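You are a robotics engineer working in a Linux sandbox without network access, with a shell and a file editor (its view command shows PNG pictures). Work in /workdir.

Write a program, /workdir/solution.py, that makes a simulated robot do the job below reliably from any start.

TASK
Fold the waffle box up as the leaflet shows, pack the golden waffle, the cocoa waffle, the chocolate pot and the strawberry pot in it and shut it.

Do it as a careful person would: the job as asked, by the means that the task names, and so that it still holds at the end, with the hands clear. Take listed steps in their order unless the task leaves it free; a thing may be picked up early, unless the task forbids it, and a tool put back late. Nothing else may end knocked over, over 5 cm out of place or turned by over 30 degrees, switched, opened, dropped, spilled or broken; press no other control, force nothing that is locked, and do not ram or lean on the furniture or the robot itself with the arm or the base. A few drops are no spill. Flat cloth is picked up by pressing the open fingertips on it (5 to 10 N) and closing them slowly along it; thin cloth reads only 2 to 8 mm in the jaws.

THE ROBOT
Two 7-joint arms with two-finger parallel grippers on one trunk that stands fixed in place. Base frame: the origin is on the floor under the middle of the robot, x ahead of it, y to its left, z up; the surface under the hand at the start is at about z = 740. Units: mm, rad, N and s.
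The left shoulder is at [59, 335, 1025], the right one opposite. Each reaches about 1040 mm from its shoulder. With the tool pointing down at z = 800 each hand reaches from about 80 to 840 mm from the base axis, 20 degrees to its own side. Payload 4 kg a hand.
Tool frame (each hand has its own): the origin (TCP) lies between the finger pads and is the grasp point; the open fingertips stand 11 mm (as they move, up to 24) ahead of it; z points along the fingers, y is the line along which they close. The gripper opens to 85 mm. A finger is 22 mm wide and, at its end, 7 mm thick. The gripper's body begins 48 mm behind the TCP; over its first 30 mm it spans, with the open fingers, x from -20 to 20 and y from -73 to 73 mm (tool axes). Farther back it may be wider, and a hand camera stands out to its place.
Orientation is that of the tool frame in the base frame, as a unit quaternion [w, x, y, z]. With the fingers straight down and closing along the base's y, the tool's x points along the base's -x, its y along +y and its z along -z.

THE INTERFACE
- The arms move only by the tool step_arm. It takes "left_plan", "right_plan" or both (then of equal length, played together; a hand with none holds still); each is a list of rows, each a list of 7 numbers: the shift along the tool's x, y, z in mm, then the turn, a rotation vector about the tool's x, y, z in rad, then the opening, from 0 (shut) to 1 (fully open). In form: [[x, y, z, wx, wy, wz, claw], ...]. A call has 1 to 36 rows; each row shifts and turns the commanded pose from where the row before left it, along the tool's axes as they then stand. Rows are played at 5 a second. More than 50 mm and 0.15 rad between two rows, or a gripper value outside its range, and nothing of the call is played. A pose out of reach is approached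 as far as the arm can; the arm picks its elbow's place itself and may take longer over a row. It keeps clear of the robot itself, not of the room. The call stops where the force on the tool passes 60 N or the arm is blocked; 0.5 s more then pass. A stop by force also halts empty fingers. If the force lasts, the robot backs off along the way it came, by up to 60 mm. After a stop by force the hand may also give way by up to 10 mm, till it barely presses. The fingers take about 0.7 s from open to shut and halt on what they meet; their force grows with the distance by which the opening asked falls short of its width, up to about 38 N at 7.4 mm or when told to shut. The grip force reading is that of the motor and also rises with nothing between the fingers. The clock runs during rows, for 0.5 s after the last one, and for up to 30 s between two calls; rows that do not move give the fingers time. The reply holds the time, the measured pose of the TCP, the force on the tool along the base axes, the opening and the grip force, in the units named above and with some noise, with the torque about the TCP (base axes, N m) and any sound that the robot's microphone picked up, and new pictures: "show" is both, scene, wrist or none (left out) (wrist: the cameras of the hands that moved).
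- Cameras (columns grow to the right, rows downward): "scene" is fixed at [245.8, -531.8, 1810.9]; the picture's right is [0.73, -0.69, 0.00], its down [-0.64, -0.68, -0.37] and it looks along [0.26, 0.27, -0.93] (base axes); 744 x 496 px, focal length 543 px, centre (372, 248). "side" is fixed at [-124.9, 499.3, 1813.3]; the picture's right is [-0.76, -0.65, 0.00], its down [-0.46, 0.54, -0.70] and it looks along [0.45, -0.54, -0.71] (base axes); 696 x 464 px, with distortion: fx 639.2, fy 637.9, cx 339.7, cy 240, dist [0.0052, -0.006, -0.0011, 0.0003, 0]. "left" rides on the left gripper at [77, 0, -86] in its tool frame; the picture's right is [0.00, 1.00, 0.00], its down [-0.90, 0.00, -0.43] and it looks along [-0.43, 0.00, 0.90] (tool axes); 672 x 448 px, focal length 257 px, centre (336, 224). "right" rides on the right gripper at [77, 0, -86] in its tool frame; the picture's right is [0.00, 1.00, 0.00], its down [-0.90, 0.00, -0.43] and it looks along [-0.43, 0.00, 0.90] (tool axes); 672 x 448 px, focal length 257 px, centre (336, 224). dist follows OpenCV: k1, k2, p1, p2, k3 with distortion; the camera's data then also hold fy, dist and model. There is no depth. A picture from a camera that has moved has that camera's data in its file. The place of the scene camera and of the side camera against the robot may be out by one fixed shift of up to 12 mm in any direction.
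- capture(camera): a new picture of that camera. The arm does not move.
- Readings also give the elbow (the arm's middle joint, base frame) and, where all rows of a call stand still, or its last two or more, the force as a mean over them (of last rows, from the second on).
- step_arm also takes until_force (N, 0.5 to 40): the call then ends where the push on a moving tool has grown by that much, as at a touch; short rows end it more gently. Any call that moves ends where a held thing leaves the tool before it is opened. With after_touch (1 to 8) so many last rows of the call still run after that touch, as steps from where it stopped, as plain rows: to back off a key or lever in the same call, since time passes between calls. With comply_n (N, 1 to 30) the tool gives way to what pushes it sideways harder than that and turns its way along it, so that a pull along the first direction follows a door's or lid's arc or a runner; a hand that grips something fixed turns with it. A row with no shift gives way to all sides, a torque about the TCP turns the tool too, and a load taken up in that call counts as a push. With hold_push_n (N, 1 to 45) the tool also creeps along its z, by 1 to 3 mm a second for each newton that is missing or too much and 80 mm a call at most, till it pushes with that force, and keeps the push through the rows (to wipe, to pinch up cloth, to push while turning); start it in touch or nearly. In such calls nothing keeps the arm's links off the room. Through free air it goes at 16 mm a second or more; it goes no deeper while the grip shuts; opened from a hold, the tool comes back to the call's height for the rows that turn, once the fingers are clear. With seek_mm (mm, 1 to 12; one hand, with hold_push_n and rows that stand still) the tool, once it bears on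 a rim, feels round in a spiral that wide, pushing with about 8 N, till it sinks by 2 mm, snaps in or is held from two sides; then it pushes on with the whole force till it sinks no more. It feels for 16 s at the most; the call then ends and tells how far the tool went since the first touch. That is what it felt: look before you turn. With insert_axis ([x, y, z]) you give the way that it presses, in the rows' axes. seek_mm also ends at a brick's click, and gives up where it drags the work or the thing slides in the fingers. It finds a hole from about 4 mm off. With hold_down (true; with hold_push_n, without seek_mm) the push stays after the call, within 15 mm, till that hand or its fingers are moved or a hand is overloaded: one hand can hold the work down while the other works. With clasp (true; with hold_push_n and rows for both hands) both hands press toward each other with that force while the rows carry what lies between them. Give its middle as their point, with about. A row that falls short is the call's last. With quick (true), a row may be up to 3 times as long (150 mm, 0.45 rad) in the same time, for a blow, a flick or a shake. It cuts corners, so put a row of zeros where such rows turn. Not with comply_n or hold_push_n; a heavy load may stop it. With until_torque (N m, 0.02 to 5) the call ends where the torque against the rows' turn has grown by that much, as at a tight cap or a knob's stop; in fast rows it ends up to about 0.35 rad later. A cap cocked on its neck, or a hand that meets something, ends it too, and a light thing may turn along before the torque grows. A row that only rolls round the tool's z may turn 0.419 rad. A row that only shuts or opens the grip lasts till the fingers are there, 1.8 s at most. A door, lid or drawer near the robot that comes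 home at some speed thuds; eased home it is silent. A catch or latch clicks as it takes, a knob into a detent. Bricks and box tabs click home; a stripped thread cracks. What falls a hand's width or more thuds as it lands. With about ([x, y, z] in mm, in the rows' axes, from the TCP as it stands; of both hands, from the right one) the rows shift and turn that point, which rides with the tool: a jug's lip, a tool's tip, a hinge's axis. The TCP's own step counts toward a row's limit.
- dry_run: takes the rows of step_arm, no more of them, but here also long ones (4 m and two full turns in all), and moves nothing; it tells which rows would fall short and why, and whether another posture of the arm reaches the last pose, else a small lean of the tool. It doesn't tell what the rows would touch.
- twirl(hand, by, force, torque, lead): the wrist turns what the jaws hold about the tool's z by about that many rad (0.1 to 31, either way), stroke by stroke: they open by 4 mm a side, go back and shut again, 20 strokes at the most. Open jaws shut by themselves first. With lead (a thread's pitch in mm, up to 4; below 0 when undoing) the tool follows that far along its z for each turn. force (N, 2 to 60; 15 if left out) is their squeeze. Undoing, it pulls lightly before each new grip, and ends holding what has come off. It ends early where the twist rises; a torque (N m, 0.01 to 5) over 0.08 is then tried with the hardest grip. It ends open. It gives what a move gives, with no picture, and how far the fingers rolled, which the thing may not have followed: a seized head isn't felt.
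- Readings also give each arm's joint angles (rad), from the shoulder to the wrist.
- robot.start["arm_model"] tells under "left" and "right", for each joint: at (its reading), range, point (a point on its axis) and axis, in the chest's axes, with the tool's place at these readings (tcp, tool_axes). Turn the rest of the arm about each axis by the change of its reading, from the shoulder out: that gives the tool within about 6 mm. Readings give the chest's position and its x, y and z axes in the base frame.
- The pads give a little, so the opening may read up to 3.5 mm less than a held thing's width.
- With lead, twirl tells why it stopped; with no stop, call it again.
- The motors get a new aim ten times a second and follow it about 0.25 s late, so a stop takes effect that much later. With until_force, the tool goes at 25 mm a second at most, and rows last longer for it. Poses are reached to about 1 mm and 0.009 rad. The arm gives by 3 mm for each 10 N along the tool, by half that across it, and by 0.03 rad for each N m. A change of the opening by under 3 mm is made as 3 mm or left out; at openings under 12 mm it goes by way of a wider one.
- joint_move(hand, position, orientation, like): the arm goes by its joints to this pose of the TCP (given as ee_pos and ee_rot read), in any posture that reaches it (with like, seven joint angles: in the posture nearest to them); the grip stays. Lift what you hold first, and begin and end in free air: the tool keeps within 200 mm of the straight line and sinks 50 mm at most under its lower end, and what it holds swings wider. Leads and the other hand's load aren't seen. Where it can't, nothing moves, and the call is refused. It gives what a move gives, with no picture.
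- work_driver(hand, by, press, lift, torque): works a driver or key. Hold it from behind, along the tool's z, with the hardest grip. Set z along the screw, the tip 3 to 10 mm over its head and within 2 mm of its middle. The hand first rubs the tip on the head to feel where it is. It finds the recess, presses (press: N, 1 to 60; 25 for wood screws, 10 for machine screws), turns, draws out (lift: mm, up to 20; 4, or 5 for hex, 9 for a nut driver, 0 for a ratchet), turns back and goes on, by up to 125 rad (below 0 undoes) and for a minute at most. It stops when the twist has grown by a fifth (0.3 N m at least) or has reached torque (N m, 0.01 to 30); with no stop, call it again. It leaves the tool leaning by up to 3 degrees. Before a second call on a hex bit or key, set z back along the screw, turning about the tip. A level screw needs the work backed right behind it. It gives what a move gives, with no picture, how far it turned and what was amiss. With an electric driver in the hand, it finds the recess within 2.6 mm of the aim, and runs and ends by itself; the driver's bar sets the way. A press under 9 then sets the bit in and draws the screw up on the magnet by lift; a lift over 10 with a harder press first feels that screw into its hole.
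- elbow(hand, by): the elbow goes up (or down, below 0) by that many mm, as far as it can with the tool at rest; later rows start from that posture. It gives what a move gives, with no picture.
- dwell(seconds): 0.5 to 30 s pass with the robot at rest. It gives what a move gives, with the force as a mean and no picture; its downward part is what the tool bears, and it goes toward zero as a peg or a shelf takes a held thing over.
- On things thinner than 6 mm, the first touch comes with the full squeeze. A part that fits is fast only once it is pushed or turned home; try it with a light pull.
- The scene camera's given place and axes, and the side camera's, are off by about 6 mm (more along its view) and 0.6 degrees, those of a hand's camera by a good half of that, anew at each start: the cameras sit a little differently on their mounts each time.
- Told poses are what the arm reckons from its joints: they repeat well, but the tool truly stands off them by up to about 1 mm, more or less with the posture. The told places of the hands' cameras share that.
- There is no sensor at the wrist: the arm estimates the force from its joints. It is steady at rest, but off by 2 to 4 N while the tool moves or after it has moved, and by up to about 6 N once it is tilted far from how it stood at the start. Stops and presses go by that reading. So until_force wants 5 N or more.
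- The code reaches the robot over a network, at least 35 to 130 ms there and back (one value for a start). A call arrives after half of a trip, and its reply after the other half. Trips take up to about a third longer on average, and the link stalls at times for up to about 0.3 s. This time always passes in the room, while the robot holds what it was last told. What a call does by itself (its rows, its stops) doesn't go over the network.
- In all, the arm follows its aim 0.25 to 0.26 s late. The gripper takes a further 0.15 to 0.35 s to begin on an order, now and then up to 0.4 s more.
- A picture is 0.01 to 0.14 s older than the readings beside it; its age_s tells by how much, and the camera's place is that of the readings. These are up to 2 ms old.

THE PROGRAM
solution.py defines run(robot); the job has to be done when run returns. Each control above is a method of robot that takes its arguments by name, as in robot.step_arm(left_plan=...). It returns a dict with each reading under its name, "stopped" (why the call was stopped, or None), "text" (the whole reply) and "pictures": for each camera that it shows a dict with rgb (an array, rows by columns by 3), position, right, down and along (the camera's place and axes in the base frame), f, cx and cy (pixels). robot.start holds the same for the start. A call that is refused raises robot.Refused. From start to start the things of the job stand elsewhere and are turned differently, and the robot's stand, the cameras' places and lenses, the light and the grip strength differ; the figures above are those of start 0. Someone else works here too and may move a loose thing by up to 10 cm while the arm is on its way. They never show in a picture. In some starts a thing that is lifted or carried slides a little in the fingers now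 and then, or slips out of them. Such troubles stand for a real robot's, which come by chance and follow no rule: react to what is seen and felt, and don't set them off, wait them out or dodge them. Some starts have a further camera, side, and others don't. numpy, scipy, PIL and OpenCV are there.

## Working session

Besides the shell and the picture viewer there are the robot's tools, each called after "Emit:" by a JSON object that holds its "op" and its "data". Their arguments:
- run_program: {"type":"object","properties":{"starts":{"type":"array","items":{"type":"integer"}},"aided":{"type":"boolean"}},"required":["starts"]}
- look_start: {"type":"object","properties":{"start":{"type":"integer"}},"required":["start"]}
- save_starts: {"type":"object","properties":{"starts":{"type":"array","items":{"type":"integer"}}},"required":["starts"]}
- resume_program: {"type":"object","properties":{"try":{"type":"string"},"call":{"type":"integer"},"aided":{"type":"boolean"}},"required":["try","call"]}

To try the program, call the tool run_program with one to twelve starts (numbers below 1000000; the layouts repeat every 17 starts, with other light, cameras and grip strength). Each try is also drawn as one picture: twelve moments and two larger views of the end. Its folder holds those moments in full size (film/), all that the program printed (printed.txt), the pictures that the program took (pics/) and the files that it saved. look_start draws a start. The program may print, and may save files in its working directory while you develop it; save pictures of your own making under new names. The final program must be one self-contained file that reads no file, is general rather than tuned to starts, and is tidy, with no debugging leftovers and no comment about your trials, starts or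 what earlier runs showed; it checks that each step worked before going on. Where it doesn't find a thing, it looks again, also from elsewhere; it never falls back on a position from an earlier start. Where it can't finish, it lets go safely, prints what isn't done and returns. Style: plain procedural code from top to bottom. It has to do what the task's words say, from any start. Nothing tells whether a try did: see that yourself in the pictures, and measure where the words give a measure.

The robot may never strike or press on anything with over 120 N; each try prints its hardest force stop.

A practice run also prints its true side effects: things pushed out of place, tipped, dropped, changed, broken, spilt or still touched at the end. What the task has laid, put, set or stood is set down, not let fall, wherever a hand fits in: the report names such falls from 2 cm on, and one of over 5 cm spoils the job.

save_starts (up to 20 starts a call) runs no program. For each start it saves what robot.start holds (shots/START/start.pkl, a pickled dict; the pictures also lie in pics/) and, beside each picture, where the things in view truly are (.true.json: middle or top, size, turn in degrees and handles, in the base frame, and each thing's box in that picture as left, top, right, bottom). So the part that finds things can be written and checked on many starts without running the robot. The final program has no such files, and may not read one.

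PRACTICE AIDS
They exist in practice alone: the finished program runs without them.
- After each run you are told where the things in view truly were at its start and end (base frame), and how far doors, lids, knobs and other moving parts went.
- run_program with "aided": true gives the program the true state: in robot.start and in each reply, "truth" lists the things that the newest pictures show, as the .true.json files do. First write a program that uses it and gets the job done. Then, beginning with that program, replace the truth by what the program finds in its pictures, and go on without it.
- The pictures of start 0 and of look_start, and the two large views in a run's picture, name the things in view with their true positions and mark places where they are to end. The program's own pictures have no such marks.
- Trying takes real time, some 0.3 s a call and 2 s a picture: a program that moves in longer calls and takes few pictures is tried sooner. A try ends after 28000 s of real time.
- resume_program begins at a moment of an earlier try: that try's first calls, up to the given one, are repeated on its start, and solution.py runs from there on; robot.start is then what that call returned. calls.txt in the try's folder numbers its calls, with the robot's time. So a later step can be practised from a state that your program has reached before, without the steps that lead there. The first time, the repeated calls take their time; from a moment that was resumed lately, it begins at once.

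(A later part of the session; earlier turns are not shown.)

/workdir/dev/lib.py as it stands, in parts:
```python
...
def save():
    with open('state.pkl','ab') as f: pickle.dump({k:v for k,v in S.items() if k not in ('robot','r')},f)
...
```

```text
truly, at the start (base frame, mm): waffle box middle [495.0, -201.0, 741.0], turned 173.0 degrees; golden waffle middle [567.0, 167.0, 754.0], turned -80.0 degrees; waffle box inside top [495.0, -202.0, 742.0], turned 173.0 degrees; cocoa waffle middle [480.0, 160.0, 754.0], turned -89.0 degrees; chocolate pot middle [391.0, 195.0, 755.0], turned -85.0 degrees; strawberry pot middle [398.0, 111.0, 755.0], turned -85.0 degrees; waffle box front wall middle [510.0, -82.0, 741.0], turned to -0.0 degrees (shut 90.0, open 0.0); waffle box wall top middle [514.0, -53.0, 741.0], turned to -0.0 degrees (shut 90.0, open 0.0); waffle box left front ear middle [624.0, -97.0, 741.0], turned to -0.0 degrees (shut 90.0, open 0.0); waffle box inner wall middle [517.0, -25.0, 741.0], turned to -0.0 degrees (shut 90.0, open 0.0); waffle box left side middle [610.0, -215.0, 741.0], turned to -0.0 degrees (shut 90.0, open 0.0); order tray middle [483.0, 160.0, 746.0], turned -85.0 degrees; waffle box right front ear middle [396.0, -68.0, 741.0], turned to -0.0 degrees (shut 90.0, open 0.0); waffle box right side middle [381.0, -186.0, 741.0], turned to -0.0 degrees (shut 90.0, open 0.0); waffle box back wall middle [480.0, -319.0, 741.0], turned to -0.0 degrees (shut 90.0, open 0.0); waffle box left back ear middle [595.0, -333.0, 741.0], turned to 0.0 degrees (shut 90.0, open 0.0)
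truly, at the end (base frame, mm): waffle box middle [460.0, -138.0, 741.0], turned 179.0 degrees; golden waffle middle [434.0, -176.0, 752.0], turned -1.0 degrees; waffle box inside top [460.0, -139.0, 742.0], turned 179.0 degrees; cocoa waffle middle [436.0, -107.0, 752.0], turned -1.0 degrees; chocolate pot middle [511.0, -171.0, 753.0], turned -41.0 degrees; strawberry pot middle [512.0, -107.0, 753.0], turned -40.0 degrees; order tray middle [483.0, 160.0, 746.0], turned -85.0 degrees; waffle box wall top middle [461.0, -48.0, 795.0], turned to 83.7 degrees (shut 90.0, open 0.0); waffle box front wall middle [461.0, -46.0, 768.0], turned to 89.5 degrees (shut 90.0, open 0.0); waffle box inner wall middle [461.0, -51.0, 769.0], turned to 95.5 degrees (shut 90.0, open 0.0); waffle box lid flap middle [461.0, -53.0, 766.0], turned to 88.3 degrees (shut 90.0, open 0.0); waffle box left front ear middle [521.0, -49.0, 768.0], turned to 89.6 degrees (shut 90.0, open 0.0); waffle box back wall middle [459.0, -230.0, 768.0], turned to 90.0 degrees (shut 90.0, open 0.0); waffle box right back ear middle [399.0, -227.0, 768.0], turned to 89.6 degrees (shut 90.0, open 0.0); waffle box left back ear middle [519.0, -229.0, 768.0], turned to 89.6 degrees (shut 90.0, open 0.0); waffle box leaflet middle [770.0, -453.0, 873.0], turned -102.0 degrees
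truly, parts that move: waffle box front wall turns from 90 (shut) to 0 (open) degrees: -0 at the start, -0.1 to 90.6 on the way, 89.5 at the end; waffle box wall top turns from 90 (shut) to 0 (open) degrees: -0 at the start, -0 to 88 on the way, 83.7 at the end; waffle box left front ear turns from 90 (shut) to 0 (open) degrees: -0 at the start, -8.7 to 145.8 on the way, 89.6 at the end; waffle box inner wall turns from 90 (shut) to 0 (open) degrees: -0 at the start, -0 to 156.3 on the way, 95.5 at the end; waffle box left side turns from 90 (shut) to 0 (open) degrees: -0 at the start, -0 to 142 on the way, 89.4 at the end; waffle box right front ear turns from 90 (shut) to 0 (open) degrees: -0 at the start, -9.6 to 147.2 on the way, 89.6 at the end; waffle box right side turns from 90 (shut) to 0 (open) degrees: -0 at the start, -0 to 142.5 on the way, 89.4 at the end; waffle box back wall turns from 90 (shut) to 0 (open) degrees: -0 at the start, -0.2 to 90.3 on the way, 90 at the end

start 155: the program ran to its end; ended at 562 s after 263 calls; force stops 0; side effects: none; picture: runs/078_start155/film.png
truly, at the start (base frame, mm): waffle box middle [492.0, -183.0, 741.0], turned 151.0 degrees; golden waffle middle [622.0, 131.0, 754.0], turned -89.0 degrees; waffle box inside top [492.0, -184.0, 742.0], turned 151.0 degrees; cocoa waffle middle [535.0, 136.0, 754.0], turned -98.0 degrees; chocolate pot middle [452.0, 184.0, 755.0], turned -94.0 degrees; strawberry pot middle [447.0, 100.0, 755.0], turned -94.0 degrees; order tray middle [537.0, 136.0, 746.0], turned -94.0 degrees; waffle box back wall middle [435.0, -288.0, 741.0], turned to -0.0 degrees (shut 90.0, open 0.0); waffle box left side middle [594.0, -239.0, 741.0], turned to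 -0.0 degrees (shut 90.0, open 0.0); waffle box left back ear middle [537.0, -343.0, 741.0], turned to 0.0 degrees (shut 90.0, open 0.0); waffle box right side middle [391.0, -128.0, 741.0], turned to -0.0 degrees (shut 90.0, open 0.0); waffle box right back ear middle [335.0, -232.0, 741.0], turned to 0.0 degrees (shut 90.0, open 0.0); waffle box front wall middle [549.0, -79.0, 741.0], turned to -0.0 degrees (shut 90.0, open 0.0); waffle box lid middle [380.0, -390.0, 741.0], turned to 0.0 degrees (shut 90.0, open 0.0); waffle box left front ear middle [651.0, -134.0, 741.0], turned to -0.0 degrees (shut 90.0, open 0.0); waffle box wall top middle [563.0, -53.0, 741.0], turned to 0.0 degrees (shut 90.0, open 0.0)
truly, at the end (base frame, mm): waffle box middle [480.0, -129.0, 741.0], turned -179.0 degrees; golden waffle middle [452.0, -170.0, 752.0], turned 1.0 degrees; waffle box inside top [480.0, -130.0, 742.0], turned -179.0 degrees; cocoa waffle middle [452.0, -101.0, 752.0], turned 2.0 degrees; chocolate pot middle [531.0, -163.0, 753.0], turned -56.0 degrees; strawberry pot middle [452.0, 110.0, 765.0], turned -63.0 degrees; waffle box lid flap middle [485.0, -353.0, 937.0], turned to 57.2 degrees (shut 90.0, open 0.0); waffle box wall top middle [478.0, -39.0, 795.0], turned to 79.4 degrees (shut 90.0, open 0.0); waffle box inner wall middle [478.0, -42.0, 769.0], turned to 99.8 degrees (shut 90.0, open 0.0); waffle box right lid wing middle [399.0, -302.0, 856.0], turned to 91.3 degrees (shut 90.0, open 0.0); waffle box right front ear middle [418.0, -41.0, 768.0], turned to 89.7 degrees (shut 90.0, open 0.0); waffle box lid middle [484.0, -316.0, 841.0], turned to 29.7 degrees (shut 90.0, open 0.0); waffle box right side middle [391.0, -131.0, 768.0], turned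 to 88.8 degrees (shut 90.0, open 0.0); waffle box left side middle [569.0, -127.0, 768.0], turned to 89.3 degrees (shut 90.0, open 0.0); waffle box left lid wing middle [568.0, -298.0, 856.0], turned to 91.5 degrees (shut 90.0, open 0.0); waffle box right back ear middle [422.0, -223.0, 768.0], turned to 83.8 degrees (shut 90.0, open 0.0)
truly, parts that move: waffle box back wall turns from 90 (shut) to 0 (open) degrees: -0 at the start, -0.2 to 71 on the way, 28.2 at the end; waffle box left side turns from 90 (shut) to 0 (open) degrees: -0 at the start, -0 to 142.2 on the way, 89.3 at the end; waffle box left back ear turns from 90 (shut) to 0 (open) degrees: 0 at the start, -9.1 to 151.7 on the way, 85.1 at the end; waffle box right side turns from 90 (shut) to 0 (open) degrees: -0 at the start, -0 to 144.1 on the way, 88.8 at the end; waffle box right back ear turns from 90 (shut) to 0 (open) degrees: 0 at the start, -12.8 to 146.6 on the way, 83.8 at the end; waffle box front wall turns from 90 (shut) to 0 (open) degrees: -0 at the start, -0 to 90.5 on the way, 89.6 at the end; waffle box lid turns from 90 (shut) to 0 (open) degrees: 0 at the start, -0.2 to 74.2 on the way, 29.7 at the end; waffle box left front ear turns from 90 (shut) to 0 (open) degrees: -0 at the start, -9.1 to 145.9 on the way, 89.6 at the end
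Trouble: the strawberry pot is not under the fingers.
Trouble: the strawberry pot is not under the fingers.
Trouble: the strawberry pot is not under the fingers.
Trouble: the strawberry pot is not under the fingers.
Trouble: the strawberry pot is not in the box.
Trouble: the strawberry pot is not under the fingers.
Trouble: the strawberry pot is not under the fingers.
Trouble: the strawberry pot is not under the fingers.
Trouble: the strawberry pot is not under the fingers.
Trouble: the strawberry pot is not in the box.
Not done: packing the waffles and pots, shutting the lid.

start 156: the program ran to its end; ended at 544 s after 234 calls; force stops 0; side effects: none; picture: runs/078_start156/film.png
truly, at the start (base frame, mm): waffle box middle [458.0, -256.0, 741.0], turned 173.0 degrees; golden waffle middle [528.0, 114.0, 754.0], turned -84.0 degrees; waffle box inside top [458.0, -258.0, 742.0], turned 173.0 degrees; cocoa waffle middle [440.0, 112.0, 754.0], turned -93.0 degrees; chocolate pot middle [354.0, 153.0, 755.0], turned -89.0 degrees; strawberry pot middle [356.0, 69.0, 755.0], turned -89.0 degrees; waffle box left back ear middle [559.0, -387.0, 741.0], turned to 0.0 degrees (shut 90.0, open 0.0); waffle box left side middle [573.0, -270.0, 741.0], turned to -0.0 degrees (shut 90.0, open 0.0); waffle box back wall middle [444.0, -375.0, 741.0], turned to -0.0 degrees (shut 90.0, open 0.0); waffle box left lid wing middle [537.0, -506.0, 741.0], turned to 0.0 degrees (shut 90.0, open 0.0); waffle box left front ear middle [586.0, -151.0, 741.0], turned to -0.0 degrees (shut 90.0, open 0.0); waffle box lid middle [431.0, -490.0, 741.0], turned to 0.0 degrees (shut 90.0, open 0.0); waffle box front wall middle [472.0, -138.0, 741.0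], turned to -0.0 degrees (shut 90.0, open 0.0); waffle box right back ear middle [330.0, -361.0, 741.0], turned to 0.0 degrees (shut 90.0, open 0.0); waffle box leaflet middle [711.0, -554.0, 873.0], turned -93.0 degrees; waffle box right side middle [343.0, -243.0, 741.0], turned to -0.0 degrees (shut 90.0, open 0.0)
truly, at the end (base frame, mm): waffle box middle [410.0, -169.0, 741.0], turned -180.0 degrees; golden waffle middle [382.0, -209.0, 752.0], turned 0.0 degrees; waffle box inside top [410.0, -170.0, 742.0], turned -180.0 degrees; cocoa waffle middle [383.0, -139.0, 752.0], turned 1.0 degrees; chocolate pot middle [459.0, -206.0, 753.0], turned -43.0 degrees; strawberry pot middle [459.0, -140.0, 753.0], turned -44.0 degrees; order tray middle [443.0, 112.0, 746.0], turned -89.0 degrees; waffle box wall top middle [410.0, -79.0, 795.0], turned to 84.7 degrees (shut 90.0, open 0.0); waffle box front wall middle [410.0, -77.0, 768.0], turned to 89.5 degrees (shut 90.0, open 0.0); waffle box inner wall middle [410.0, -82.0, 769.0], turned to 94.5 degrees (shut 90.0, open 0.0); waffle box right front ear middle [350.0, -79.0, 768.0], turned to 89.6 degrees (shut 90.0, open 0.0); waffle box lid flap middle [410.0, -84.0, 766.0], turned to 88.3 degrees (shut 90.0, open 0.0); waffle box left front ear middle [469.0, -79.0, 768.0], turned to 89.6 degrees (shut 90.0, open 0.0); waffle box back wall middle [410.0, -261.0, 768.0], turned to 90.0 degrees (shut 90.0, open 0.0); waffle box leaflet middle [711.0, -554.0, 873.0], turned -93.0 degrees; waffle box right back ear middle [350.0, -259.0, 768.0], turned to 89.6 degrees (shut 90.0, open 0.0)
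truly, parts that move: waffle box left back ear turns from 90 (shut) to 0 (open) degrees: 0 at the start, -9.7 to 148.3 on the way, 89.8 at the end; waffle box left side turns from 90 (shut) to 0 (open) degrees: -0 at the start, -0 to 142.5 on the way, 89 at the end; waffle box back wall turns from 90 (shut) to 0 (open) degrees: -0 at the start, -0.2 to 90.4 on the way, 90 at the end; waffle box left lid wing turns from 90 (shut) to 0 (open) degrees: 0 at the start, 0 to 158.8 on the way, 93.4 at the end; waffle box left front ear turns from 90 (shut) to 0 (open) degrees: -0 at the start, -9.7 to 146.8 on the way, 89.6 at the end; waffle box lid turns from 90 (shut) to 0 (open) degrees: 0 at the start, -0.3 to 92 on the way, 92 at the end; waffle box front wall turns from 90 (shut) to 0 (open) degrees: -0 at the start, -0.1 to 90.5 on the way, 89.5 at the end; waffle box right back ear turns from 90 (shut) to 0 (open) degrees: 0 at the start, -11.6 to 148.1 on the way, 89.6 at the end

start 157: the program ran to its end; ended at 565 s after 241 calls; force stops 0; side effects: none; picture: runs/078_start157/film.png
truly, at the start (base frame, mm): waffle box middle [410.0, -206.0, 741.0], turned -156.0 degrees; golden waffle middle [518.0, 153.0, 754.0], turned -84.0 degrees; waffle box inside top [410.0, -207.0, 742.0], turned -156.0 degrees; cocoa waffle middle [430.0, 152.0, 754.0], turned -93.0 degrees; chocolate pot middle [344.0, 192.0, 755.0], turned -89.0 degrees; strawberry pot middle [345.0, 108.0, 755.0], turned -89.0 degrees; waffle box left side middle [515.0, -159.0, 741.0], turned to -0.0 degrees (shut 90.0, open 0.0); waffle box left back ear middle [563.0, -267.0, 741.0], turned to 0.0 degrees (shut 90.0, open 0.0); waffle box back wall middle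 [458.0, -315.0, 741.0], turned to -0.0 degrees (shut 90.0, open 0.0); waffle box left front ear middle [466.0, -50.0, 741.0], turned to -0.0 degrees (shut 90.0, open 0.0); waffle box front wall middle [361.0, -97.0, 741.0], turned to -0.0 degrees (shut 90.0, open 0.0); waffle box left lid wing middle [604.0, -380.0, 741.0], turned to 0.0 degrees (shut 90.0, open 0.0); waffle box right side middle [304.0, -253.0, 741.0], turned to -0.0 degrees (shut 90.0, open 0.0); waffle box lid middle [505.0, -420.0, 741.0], turned to 0.0 degrees (shut 90.0, open 0.0); waffle box right back ear middle [353.0, -361.0, 741.0], turned to 0.0 degrees (shut 90.0, open 0.0); waffle box wall top middle [349.0, -70.0, 741.0], turned to -0.0 degrees (shut 90.0, open 0.0)
truly, at the end (base frame, mm): waffle box middle [403.0, -191.0, 741.0], turned -157.0 degrees; golden waffle middle [396.0, -238.0, 752.0], turned 22.0 degrees; waffle box inside top [404.0, -192.0, 742.0], turned -157.0 degrees; cocoa waffle middle [369.0, -174.0, 752.0], turned 23.0 degrees; chocolate pot middle [465.0, -205.0, 753.0], turned -21.0 degrees; strawberry pot middle [440.0, -144.0, 753.0], turned -21.0 degrees; order tray middle [433.0, 152.0, 746.0], turned -89.0 degrees; waffle box wall top middle [368.0, -109.0, 795.0], turned to 85.2 degrees (shut 90.0, open 0.0); waffle box left front ear middle [422.0, -85.0, 768.0], turned to 89.6 degrees (shut 90.0, open 0.0); waffle box right back ear middle [384.0, -298.0, 768.0], turned to 89.6 degrees (shut 90.0, open 0.0); waffle box front wall middle [367.0, -107.0, 768.0], turned to 89.5 degrees (shut 90.0, open 0.0); waffle box inner wall middle [369.0, -111.0, 769.0], turned to 94.0 degrees (shut 90.0, open 0.0); waffle box lid flap middle [370.0, -114.0,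 766.0], turned to 88.3 degrees (shut 90.0, open 0.0); waffle box back wall middle [440.0, -276.0, 768.0], turned to 90.0 degrees (shut 90.0, open 0.0); waffle box right front ear middle [313.0, -132.0, 768.0], turned to 89.6 degrees (shut 90.0, open 0.0); waffle box left back ear middle [494.0, -250.0, 768.0], turned to 89.6 degrees (shut 90.0, open 0.0)
truly, parts that move: waffle box left side turns from 90 (shut) to 0 (open) degrees: -0 at the start, -0 to 142.5 on the way, 89.4 at the end; waffle box left back ear turns from 90 (shut) to 0 (open) degrees: 0 at the start, -9.5 to 148.2 on the way, 89.6 at the end; waffle box back wall turns from 90 (shut) to 0 (open) degrees: -0 at the start, -0.2 to 90.4 on the way, 90 at the end; waffle box left front ear turns from 90 (shut) to 0 (open) degrees: -0 at the start, -9.6 to 147.8 on the way, 89.6 at the end; waffle box front wall turns from 90 (shut) to 0 (open) degrees: -0 at the start, -0 to 90.5 on the way, 89.5 at the end; waffle box left lid wing turns from 90 (shut) to 0 (open) degrees: 0 at the start, 0 to 158.2 on the way, 93.1 at the end; waffle box right side turns from 90 (shut) to 0 (open) degrees: -0 at the start, -0 to 142.5 on the way, 89 at the end; waffle box lid turns from 90 (shut) to 0 (open) degrees: 0 at the start, -0.4 to 92 on the way, 92 at the end

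start 158: the program ran to its end; ended at 623 s after 267 calls; force stops 0; side effects: none; picture: runs/078_start158/film.png
truly, at the start (base frame, mm): waffle box middle [410.0, -227.0, 741.0], turned 172.0 degrees; golden waffle middle [526.0, 143.0, 754.0], turned -91.0 degrees; waffle box inside top [410.0, -228.0, 742.0], turned 172.0 degrees; cocoa waffle middle [438.0, 152.0, 754.0], turned -100.0 degrees; chocolate pot middle [358.0, 202.0, 755.0], turned -96.0 degrees; strawberry pot middle [349.0, 119.0, 755.0], turned -96.0 degrees; order tray middle [441.0, 152.0, 746.0], turned -96.0 degrees; waffle box left side middle [525.0, -243.0, 741.0], turned to -0.0 degrees (shut 90.0, open 0.0); waffle box left front ear middle [541.0, -125.0, 741.0], turned to -0.0 degrees (shut 90.0, open 0.0); waffle box front wall middle [427.0, -109.0, 741.0], turned to -0.0 degrees (shut 90.0, open 0.0); waffle box wall top middle [431.0, -80.0, 741.0], turned to -0.0 degrees (shut 90.0, open 0.0); waffle box left back ear middle [508.0, -361.0, 741.0], turned to 0.0 degrees (shut 90.0, open 0.0); waffle box inner wall middle [435.0, -51.0, 741.0], turned to -0.0 degrees (shut 90.0, open 0.0); waffle box back wall middle [394.0, -345.0, 741.0], turned to -0.0 degrees (shut 90.0, open 0.0); waffle box right side middle [296.0, -211.0, 741.0], turned to -0.0 degrees (shut 90.0, open 0.0); waffle box right front ear middle [313.0, -93.0, 741.0], turned to -0.0 degrees (shut 90.0, open 0.0)
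truly, at the end (base frame, mm): waffle box middle [379.0, -200.0, 741.0], turned -178.0 degrees; golden waffle middle [354.0, -240.0, 752.0], turned 2.0 degrees; waffle box inside top [379.0, -201.0, 742.0], turned -178.0 degrees; cocoa waffle middle [352.0, -171.0, 752.0], turned 2.0 degrees; chocolate pot middle [431.0, -232.0, 753.0], turned -49.0 degrees; strawberry pot middle [428.0, -169.0, 753.0], turned -50.0 degrees; order tray middle [441.0, 152.0, 746.0], turned -96.0 degrees; waffle box wall top middle [376.0, -110.0, 795.0], turned to 82.6 degrees (shut 90.0, open 0.0); waffle box front wall middle [375.0, -108.0, 768.0], turned to 89.5 degrees (shut 90.0, open 0.0); waffle box inner wall middle [376.0, -113.0, 769.0], turned to 96.6 degrees (shut 90.0, open 0.0); waffle box left front ear middle [435.0, -108.0, 768.0], turned to 89.6 degrees (shut 90.0, open 0.0); waffle box back wall middle [382.0, -292.0, 768.0], turned to 90.0 degrees (shut 90.0, open 0.0); waffle box lid flap middle [376.0, -115.0, 766.0], turned to 88.3 degrees (shut 90.0, open 0.0); waffle box right front ear middle [316.0, -112.0, 768.0], turned to 89.6 degrees (shut 90.0, open 0.0); waffle box right back ear middle [322.0, -292.0, 768.0], turned to 89.6 degrees (shut 90.0, open 0.0); waffle box left back ear middle [442.0, -288.0, 768.0], turned to 89.6 degrees (shut 90.0, open 0.0)
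truly, parts that move: waffle box left side turns from 90 (shut) to 0 (open) degrees: -0 at the start, -0 to 142.2 on the way, 89.4 at the end; waffle box left front ear turns from 90 (shut) to 0 (open) degrees: -0 at the start, -9 to 146.4 on the way, 89.6 at the end; waffle box front wall turns from 90 (shut) to 0 (open) degrees: -0 at the start, -0.1 to 90.5 on the way, 89.5 at the end; waffle box wall top turns from 90 (shut) to 0 (open) degrees: -0 at the start, -0.5 to 87.1 on the way, 82.6 at the end; waffle box left back ear turns from 90 (shut) to 0 (open) degrees: 0 at the start, -9 to 146.9 on the way, 89.6 at the end; waffle box inner wall turns from 90 (shut) to 0 (open) degrees: -0 at the start, -0 to 156.3 on the way, 96.6 at the end; waffle box back wall turns from 90 (shut) to 0 (open) degrees: -0 at the start, -0.2 to 90.4 on the way, 90 at the end; waffle box right side turns from 90 (shut) to 0 (open) degrees: -0 at the start, -0 to 143.3 on the way, 88.9 at the end

start 159: the program ran to its end; ended at 578 s after 241 calls; force stops 0; side effects: none; picture: runs/078_start159/film.png
truly, at the start (base frame, mm): waffle box middle [413.0, -226.0, 741.0], turned 160.0 degrees; golden waffle middle [513.0, 168.0, 754.0], turned -77.0 degrees; waffle box inside top [412.0, -227.0, 742.0], turned 160.0 degrees; cocoa waffle middle [426.0, 156.0, 754.0], turned -86.0 degrees; chocolate pot middle [336.0, 186.0, 755.0], turned -82.0 degrees; strawberry pot middle [348.0, 102.0, 755.0], turned -82.0 degrees; waffle box left side middle [522.0, -265.0, 741.0], turned to -0.0 degrees (shut 90.0, open 0.0); waffle box left front ear middle [561.0, -153.0, 741.0], turned to -0.0 degrees (shut 90.0, open 0.0); waffle box left back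 ear middle [481.0, -376.0, 741.0], turned to 0.0 degrees (shut 90.0, open 0.0); waffle box leaflet middle [789.0, -423.0, 873.0], turned -85.0 degrees; order tray middle [429.0, 156.0, 746.0], turned -82.0 degrees; waffle box front wall middle [453.0, -114.0, 741.0], turned to -0.0 degrees (shut 90.0, open 0.0); waffle box back wall middle [372.0, -338.0, 741.0], turned to -0.0 degrees (shut 90.0, open 0.0); waffle box wall top middle [463.0, -86.0, 741.0], turned to -0.0 degrees (shut 90.0, open 0.0); waffle box inner wall middle [473.0, -59.0, 741.0], turned to 0.0 degrees (shut 90.0, open 0.0); waffle box left lid wing middle [432.0, -486.0, 741.0], turned to 0.0 degrees (shut 90.0, open 0.0)
truly, at the end (base frame, mm): waffle box middle [412.0, -171.0, 741.0], turned -180.0 degrees; golden waffle middle [388.0, -212.0, 752.0], turned -1.0 degrees; waffle box inside top [412.0, -172.0, 742.0], turned -180.0 degrees; cocoa waffle middle [388.0, -140.0, 752.0], turned 0.0 degrees; chocolate pot middle [464.0, -203.0, 753.0], turned -36.0 degrees; strawberry pot middle [466.0, -139.0, 753.0], turned -37.0 degrees; order tray middle [429.0, 156.0, 746.0], turned -82.0 degrees; waffle box wall top middle [412.0, -81.0, 795.0], turned to 84.1 degrees (shut 90.0, open 0.0); waffle box front wall middle [412.0, -78.0, 768.0], turned to 89.5 degrees (shut 90.0, open 0.0); waffle box inner wall middle [412.0, -83.0, 769.0], turned to 95.1 degrees (shut 90.0, open 0.0); waffle box lid flap middle [412.0, -86.0, 766.0], turned to 88.3 degrees (shut 90.0, open 0.0); waffle box right front ear middle [353.0, -81.0, 768.0], turned to 89.6 degrees (shut 90.0, open 0.0); waffle box left front ear middle [472.0, -81.0, 768.0], turned to 89.6 degrees (shut 90.0, open 0.0); waffle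 box back wall middle [412.0, -263.0, 768.0], turned to 90.0 degrees (shut 90.0, open 0.0); waffle box left back ear middle [472.0, -260.0, 768.0], turned to 89.6 degrees (shut 90.0, open 0.0); waffle box right back ear middle [352.0, -261.0, 768.0], turned to 89.6 degrees (shut 90.0, open 0.0)
truly, parts that move: waffle box left side turns from 90 (shut) to 0 (open) degrees: -0 at the start, -0 to 142.9 on the way, 89.4 at the end; waffle box left front ear turns from 90 (shut) to 0 (open) degrees: -0 at the start, -10.5 to 144.7 on the way, 89.6 at the end; waffle box left back ear turns from 90 (shut) to 0 (open) degrees: 0 at the start, -10.5 to 148.9 on the way, 89.6 at the end; waffle box front wall turns from 90 (shut) to 0 (open) degrees: -0 at the start, -0.1 to 90.5 on the way, 89.5 at the end; waffle box back wall turns from 90 (shut) to 0 (open) degrees: -0 at the start, -0.4 to 90.4 on the way, 90 at the end; waffle box wall top turns from 90 (shut) to 0 (open) degrees: -0 at the start, -0.8 to 88.3 on the way, 84.1 at the end; waffle box inner wall turns from 90 (shut) to 0 (open) degrees: 0 at the start, 0 to 156.3 on the way, 95.1 at the end; waffle box left lid wing turns from 90 (shut) to 0 (open) degrees: 0 at the start, 0 to 156.4 on the way, 92.1 at the end
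```

```bash
cd /workdir; ls runs/078_start155 runs/078_start155/film; ls runs/078_start155/pics | grep png | tail -42 | tr '\n' ' '; sed -n '205,240p' runs/078_start155/calls.txt | cut -c1-150
```

```text
runs/078_start155:
calls.txt
film
film.png
pics
printed.txt
solution.py

runs/078_start155/film:
00_0s.png
01_30s.png
02_58s.png
03_81s.png
04_106s.png
05_137s.png
06_184s.png
07_234s.png
08_289s.png
09_367s.png
10_463s.png
11_562s.png
049_right.png 058_right.png 065_right.png 077_right.png 090_right.png 099_left.png 111_left.png 131_left.png 154_right.png 161_right.png 168_right.png 178_right.png 188_right.png 198_right.png 205_right.png 217_right.png 221_left.png 223_left.png 225_left.png 235_left.png 237_left.png 246_left.png 248_left.png 250_left.png 259_left.png 261_left.png 264_left.png 266_left.png 269_left.png 271_left.png 275_left.png 277_left.png 280_left.png 284_left.png 286_left.png 289_left.png 291_left.png 294_left.png 297_left.png 300_left.png 302_left.png 305_left.png 205 469.2 s capture
206 472.4 s step_arm
207 472.4 s capture
208 474.4 s step_arm
209 474.4 s capture
210 475.2 s step_arm
211 477.0 s step_arm
212 479.5 s step_arm
213 484.1 s step_arm
214 485.8 s step_arm
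215 488.4 s step_arm
216 492.3 s step_arm
217 492.3 s capture
218 495.1 s step_arm
219 495.1 s capture
220 497.3 s step_arm
221 499.6 s step_arm
222 499.6 s capture
223 502.4 s step_arm
224 502.4 s capture
225 504.4 s step_arm
226 506.5 s step_arm
227 506.5 s capture
228 510.5 s step_arm
229 510.5 s capture
230 512.5 s step_arm
231 516.0 s step_arm
232 516.1 s capture
233 518.9 s step_arm
234 518.9 s capture
235 521.1 s step_arm
236 523.4 s step_arm
237 523.4 s capture
238 525.0 s step_arm
239 526.3 s step_arm
240 527.7 s step_arm
```

View /workdir/runs/078_start155/film.png

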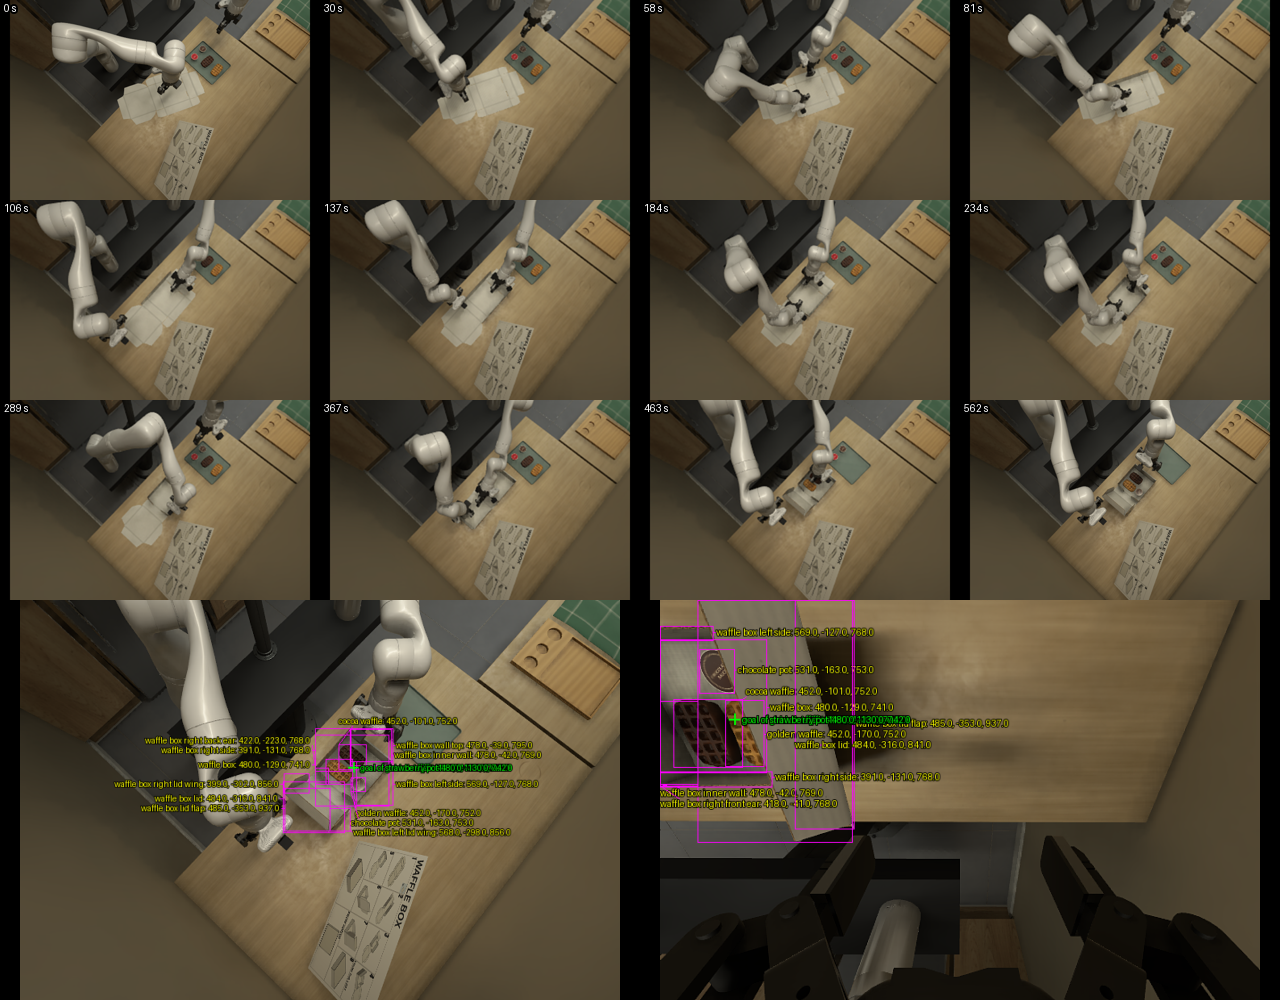

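```bash
cd /workdir && python3 - <<'E'
from PIL import Image,ImageDraw
ids=[246,248,250,259,261,264,266,269,271]
W,H=448,299
m=Image.new('RGB',(W*3,H*3))
for k,i in enumerate(ids):
    im=Image.open(f'runs/078_start155/pics/{i}_left.png').convert('RGB').resize((W,H));ImageDraw.Draw(im).text((4,4),str(i),fill='yellow');m.paste(im,(W*(k%3),H*(k//3)))
m.save('v/m155.png')
E
sed -n '196,206p' runs/078_start155/calls.txt; cat runs/078_start155/pics/261_left.json | head -c 500
```

```text
196 450.2 s step_arm
197 450.3 s capture
198 451.1 s step_arm
199 452.8 s step_arm
200 455.8 s step_arm
201 461.3 s step_arm
202 463.1 s step_arm
203 465.2 s step_arm
204 469.1 s step_arm
205 469.2 s capture
206 472.4 s step_arm
{"position": [507.5, 40.7, 917.0], "right": [-0.7089, -0.7053, -0.0021], "down": [-0.6378, 0.6398, 0.4288], "along": [-0.3011, 0.3054, -0.9034], "f": 256.8, "cx": 336.0, "cy": 224.0, "age_s": 0.026}
```

View /workdir/v/m155.png

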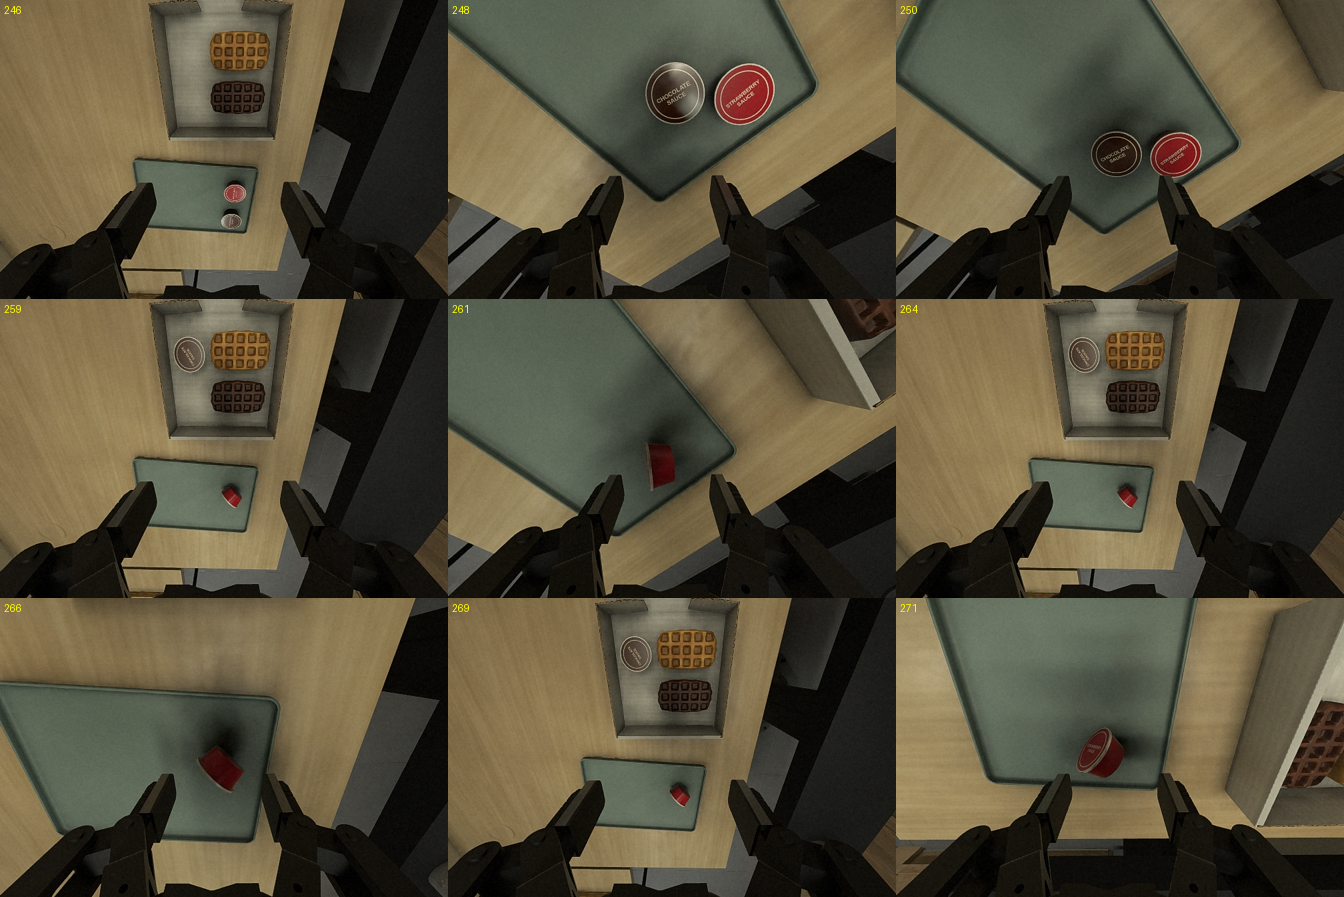

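```bash
cd /workdir && md5sum solution.py final_078.py && wc -l src/*.py solution.py && cat src/p1.py
```

```text
86b7bef507df6020d817716ea998edd4  solution.py
86b7bef507df6020d817716ea998edd4  final_078.py
    90 src/dbg.py
   319 src/p1.py
   373 src/p2.py
    35 src/p2t.py
   473 src/p3.py
  1165 solution.py
  2455 total
"""Fold a waffle box from its flat blank, pack two waffles and two pots in it and shut it.

Lengths are in mm and angles in degrees. The box frame has its origin on the table under the
middle of the box's floor; v points to the front wall and u to the side away from the robot.
Directions along the table are compass angles in that frame (0 is +u, 90 is +v).
A pose of a hand is (TCP position, tool axes, gap between the pads).
"""
import re

import cv2
import numpy as np
from scipy.optimize import least_squares
from scipy.spatial.transform import Rotation

HANDS = ('left', 'right')
SIDE = {'left': 1, 'right': -1}
OTHER = {'left': 'right', 'right': 'left'}
Z = np.array([0.0, 0.0, 1.0])
SHOULDER = {hand: np.array([59.0, 335.0 * SIDE[hand], 1025.0]) for hand in HANDS}
DOWN = np.diag([-1.0, 1.0, -1.0])
OPEN = 85.0
EMPTY_GRIP = 0.35  # N; the grip reads less than this with nothing between the parted fingers

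TABLE = 740.0
TRAY = 4.0  # height of the tray's floor over the table
SEARCH_MIDDLE = (450, -200, 0)  # x, y and yaw round which the blank is looked for
MAP_CELL = 4

CARD = 1.4
FLOOR_U, FLOOR_V = 88.4, 92.0
LID_U, LID_LENGTH, WALL = 85.3, 177.0, 54.0
SIGN = {'far': 1, 'near': -1}

# Each piece of food: its width, the gap that grips it, the fingertips' height over its foot, its place.
FOOD = {'golden waffle': dict(width=53, grip=49, height=8, place=(-28.5, -36)),
        'cocoa waffle': dict(width=55, grip=51.3, height=8, place=(-28.5, 28)),
        'chocolate pot': dict(width=48, grip=44, height=10, place=(49.5, -36)),
        'strawberry pot': dict(width=48, grip=44, height=10, place=(49.5, 28))}

# What steps need of the box's place: spots (u, v, free distance) and wrists in reach (hand, u, v, height).
LID_SPOTS = [(131, -205, 5), (131, -300, 5), (70, -369, 5)]
SIDE_NEEDS = {'far': ([(141, 0, 28)], [('right', 150, -85, 320), ('left', 0, 217, 290)]),
              'near': ([(-141, 0, 24)], [('left', -150, 85, 320), ('right', 40, -212, 295), ('right', -90, 0, 350)])}
FRONT_NEEDS = ([(141, 0, 28), (-141, 0, 24), (125, -135, 40), (0, 205, 30), (-85, 205, 8), (85, 205, 8), *LID_SPOTS],
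               [*SIDE_NEEDS['far'][1], *SIDE_NEEDS['near'][1], ('right', -122, -195, 340), ('left', 122, 200, 410)])
LID_NEEDS = ([(131, -255, 30), (-131, -255, 24), (0, -369, 26), (0, 130, 15), (-88, 92, 10), (88, 92, 10), *LID_SPOTS],
             [('right', -145, -340, 320), ('right', 145, -340, 390), ('left', -36, 2, 265), ('left', 50, -34, 410)])

S = {}  # what the program knows: readings, aims of the hands, place and shape of the box


class Trouble(Exception):
    """A move or a step did not go as it should."""


# ---------------------------------------------------------------- geometry

def vec(*values):
    return np.array(values, float)


def cos_sin(angle):
    return np.cos(np.radians(angle)), np.sin(np.radians(angle))


def compass(angle):
    return vec(*cos_sin(angle), 0)


def turn(axis, angle):
    return Rotation.from_rotvec(axis / np.linalg.norm(axis) * np.radians(angle)).as_matrix()


def box_axes():
    return turn(Z, S['box'][2])


def to_world(points, box=None):
    x, y, yaw = S['box'] if box is None else box
    return np.asarray(points, float) @ turn(Z, yaw).T + vec(x, y, TABLE)


def to_box(points):
    return (np.asarray(points, float) - to_world((0, 0, 0))) @ box_axes()


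def attitude(yaw, lean=0, toward=90):
    """Tool axes: fingers down and turned by yaw, then the wrist leans toward a compass angle."""
    return box_axes() @ turn(np.cross(Z, compass(toward)), lean) @ turn(Z, yaw) @ DOWN


def tip_depth(gap):
    """How far the fingertips stand ahead of the TCP."""
    return np.sqrt(57.5 ** 2 - (gap / 2 - 5.7) ** 2) - 32.8


def tips_at(point, axes, gap=0.0, x=0.0, y=0.0):
    """The pose that puts the spot (x, y) of the fingers' end on a point of the box frame."""
    return to_world(point) - axes @ vec(x, y, tip_depth(gap)), axes, gap


def raised(pose, by):
    return pose[0] + by * Z, pose[1], pose[2]


def with_gap(pose, gap):
    return pose[0], pose[1], gap


def ramp(pose_of, keys, rows):
    """Poses for values that run through the keys, with so many rows from each key to the next."""
    return [pose_of(*(vec(*a) + (vec(*b) - vec(*a)) * k / n))
            for a, b, n in zip(keys, keys[1:], rows) for k in range(1, n + 1)]


# ---------------------------------------------------------------- the arms

def measured(hand):
    reply = S['reply']
    w, x, y, z = reply[hand + '_ee_rot']
    return vec(*reply[hand + '_ee_pos']), Rotation.from_quat([x, y, z, w]).as_matrix()


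def jaw_width(hand):
    return S['reply'][hand + '_gripper_width']


def forward(hand, joints):
    """TCP, tool axes, and a point on and the direction of each joint's axis."""
    model = S['model'][hand]
    axes, shift, points, directions = np.eye(3), vec(*S['reply']['chest position']), [], []
    for axis, point, angle in zip(vec(*model['axis']), vec(*model['point']), joints - vec(*model['at'])):
        points.append(axes @ point + shift)
        directions.append(axes @ axis)
        step = Rotation.from_rotvec(axis * angle).as_matrix()
        shift, axes = axes @ (point - step @ point) + shift, axes @ step
    return axes @ model['tcp'] + shift, axes @ vec(*model['tool_axes']).T, vec(*points), vec(*directions)


def shoulder_to_wrist(hand, pose):
    return pose[0] - 310 * pose[1][:, 2] - SHOULDER[hand]


def tilt_and_yaw(hand, pose):
    """Split the tool's axes into a tilt and a yaw that lies in the range of the last joint."""
    axes = pose[1]
    normal = np.cross(-Z, axes[:, 2])
    size = np.linalg.norm(normal)
    tilt = normal / size * np.arctan2(size, -axes[2, 2]) if size > 1e-9 else np.zeros(3)
    level = Rotation.from_rotvec(-tilt).as_matrix() @ axes
    arm = shoulder_to_wrist(hand, pose)
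    lowest = np.degrees(np.arctan2(arm[1], arm[0])) - 10 * SIDE[hand]
    return tilt, (np.degrees(np.arctan2(-level[1, 0], -level[0, 0])) - lowest) % 360 + lowest


def posture(hand, pose):
    """Joint angles for a pose, with the elbow up."""
    arm, side = shoulder_to_wrist(hand, pose), SIDE[hand]
    bearing = np.degrees(np.arctan2(arm[1], arm[0]))
    joints = np.radians([-side * bearing - 14, 35, -20, 90, 0, 60,
                         side * (180 - tilt_and_yaw(hand, pose)[1] + bearing)])
    for _ in range(60):
        place, axes, points, directions = forward(hand, joints)
        miss = np.r_[pose[0] - place, 300 * Rotation.from_matrix(pose[1] @ axes.T).as_rotvec()]
        if np.linalg.norm(miss) < 0.5:
            break
        jacobian = np.c_[np.cross(directions, place - points), 300 * directions].T
        jacobian[:, 2] = 0
        step = jacobian.T @ np.linalg.solve(jacobian @ jacobian.T + 200 * np.eye(6), miss)
        joints = joints + step * min(1, 0.3 / np.abs(step).max())
    return joints


def pressing(hand, pose, force):
    """The aim at which the springy arm, stopped at this pose, pushes with up to a force (box frame)."""
    place, _, points, directions = forward(hand, posture(hand, pose))
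    jacobian = np.cross(directions, place - points)
    along = pose[1][:, 2]
    give = 0.16 * np.eye(3) + 0.14 * np.outer(along, along)
    give += jacobian.T @ np.diag([1e-6] * 4 + [1.67e-6] * 3) @ jacobian
    beyond = give @ box_axes() @ vec(*force)
    return pose[0] + beyond * min(1, 31 / np.linalg.norm(beyond)), pose[1], pose[2]


def route(hand, poses, step=40):
    """One pose a row, from the hand's present aim through the given poses."""
    rows, last = [], S['aim'][hand]
    for pose in poses:
        (tilt0, yaw0), (tilt1, yaw1) = tilt_and_yaw(hand, last), tilt_and_yaw(hand, pose)
        angle = np.linalg.norm(tilt1 - tilt0) + np.radians(abs(yaw1 - yaw0))
        count = max(1, int(np.ceil(max(np.linalg.norm(pose[0] - last[0]) / step, angle / 0.14) - 1e-6)))
        for part in np.arange(1, count + 1) / count:
            tilt = Rotation.from_rotvec(tilt0 + (tilt1 - tilt0) * part).as_matrix()
            rows.append((last[0] + (pose[0] - last[0]) * part,
                         tilt @ turn(Z, yaw0 + (yaw1 - yaw0) * part) @ DOWN, pose[2]))
        last = pose
    return rows


def take(reply):
    """Keep a reply's readings and count the clicks that it heard."""
    S['reply'] = reply
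    S['clicks'] += sum(line.count('click') for line in reply['text'].split('\n') if line.startswith('heard'))
    return reply


def play(hand, rows, **options):
    """Play the rows; gives the last reply. Goes on where a thing merely shifted in the fingers."""
    while True:
        part, rows = rows[:36], rows[36:]
        plan, last = [], S['aim'][hand]
        for pose in part:
            twist = Rotation.from_matrix(last[1].T @ pose[1]).as_rotvec()
            plan.append([float(x) for x in (*(last[1].T @ (pose[0] - last[0])), *twist, pose[2] / OPEN)])
            last = pose
        reply = take(S['robot'].step_arm(**{hand + '_plan': plan}, **options))
        S['aim'][hand] = last
        stopped = reply['stopped']
        if stopped:
            played = re.search(r'row (\d+)', stopped)
            row = min(int(played[1]), len(part)) - 1 if played else 0
            S['aim'][hand] = part[row]
            S['aim'] = {each: (*measured(each), S['aim'][each][2]) for each in HANDS}
            if 'left the tool' in stopped:
                if S['carrying'] and reply[hand + '_gripper_force'] < EMPTY_GRIP:
                    raise Trouble('the food slipped from the fingers')
                if S['hold'] and S['hold'][0] != hand:
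                    brace()
                rows = route(hand, part[row:] + rows)
            elif 'until_force' in options:
                return reply
            else:
                raise Trouble(stopped)
        elif 'out of reach' in reply['text']:
            S['aim'][hand] = (*measured(hand), last[2])
            raise Trouble('a pose is out of reach for the %s hand' % hand)
        if not rows:
            return reply


def move(hand, *poses, step=40, **options):
    return play(hand, route(hand, poses, step), **options)


def wait(seconds):
    take(S['robot'].dwell(seconds=seconds))


def swing_to(hand, pose):
    """Go to a pose by the joints, ending with the elbow up."""
    x, y, z, w = (float(q) for q in Rotation.from_matrix(pose[1]).as_quat())
    try:
        take(S['robot'].joint_move(hand=hand, position=[float(p) for p in pose[0]], orientation=[w, x, y, z],
                                   like=[float(q) for q in posture(hand, pose)]))
        S['aim'][hand] = (pose[0], pose[1], S['aim'][hand][2])
    except S['robot'].Refused:
        move(hand, pose)


def travel(hand, pose, height=130, settle=0):
    """Go to a pose without the fingertips passing under the given height on the way."""
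    path = []
    for end in (S['aim'][hand], pose):
        short = height - (end[0][2] + tip_depth(end[2]) * end[1][2, 2] - TABLE)
        if short > 1:
            path.append(raised(end, short))
    move(hand, *path, *[pose] * (1 + settle))


def within_reach(hand, pose):
    """The pose, shifted along the table if need be to where the arm is neither stretched nor cramped."""
    arm = shoulder_to_wrist(hand, pose)
    wanted = np.sqrt(max(np.clip(np.linalg.norm(arm), 290, 690) ** 2 - arm[2] ** 2, 250 ** 2))
    return pose[0] + vec(*arm[:2], 0) * (wanted / np.linalg.norm(arm[:2]) - 1), pose[1], pose[2]


def park(hand, height=130):
    """Go high and to the side of the box, and unwind the wrist if it has flipped over."""
    x, y, _ = S['box']
    pose = within_reach(hand, (vec(min(x, 440), y + 330 * SIDE[hand], TABLE + 270), turn(Z, 180) @ DOWN, OPEN))
    travel(hand, pose, height)
    if S['reply'][hand + '_joint angles'][5] < 0:
        swing_to(hand, pose)


def hold_down(hand, u, v, lean, toward, force):
    """Pin the card to the table with the shut fingertips."""
    axes = attitude(180, lean, toward)
    spot = tips_at((u, v, CARD + 7 * abs(axes[2, 1]) + 11 * abs(axes[2, 0])), axes)
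    travel(hand, raised(spot, 20))
    move(hand, raised(spot, 4), spot)
    S['hold'] = (hand, spot, force)
    brace()


def brace(along_u=0, along_v=0):
    """Press with the holding hand, leaning a little against the other hand's next push."""
    hand, spot, force = S['hold']
    aim = pressing(hand, spot, (along_u, along_v, -force))
    move(hand, aim, aim, step=5)


def release():
    if S['hold']:
        hand, spot, _ = S['hold']
        S['hold'] = None
        move(hand, spot, raised(spot, 10), raised(spot, 110))


def withdraw(hand):
    """Let go of whatever the hand has and lift it clear."""
    try:
        if S['hold'] and S['hold'][0] == hand:
            release()
        place, axes, gap = S['aim'][hand]
        pose = place, axes, min(gap + 10, OPEN)
        move(hand, *[pose] * 3, raised(pose, max(0, TABLE + 150 - place[2])))
    except (Trouble, S['robot'].Refused) as trouble:
        print('The %s hand is not clear: %s.' % (hand, trouble))
```

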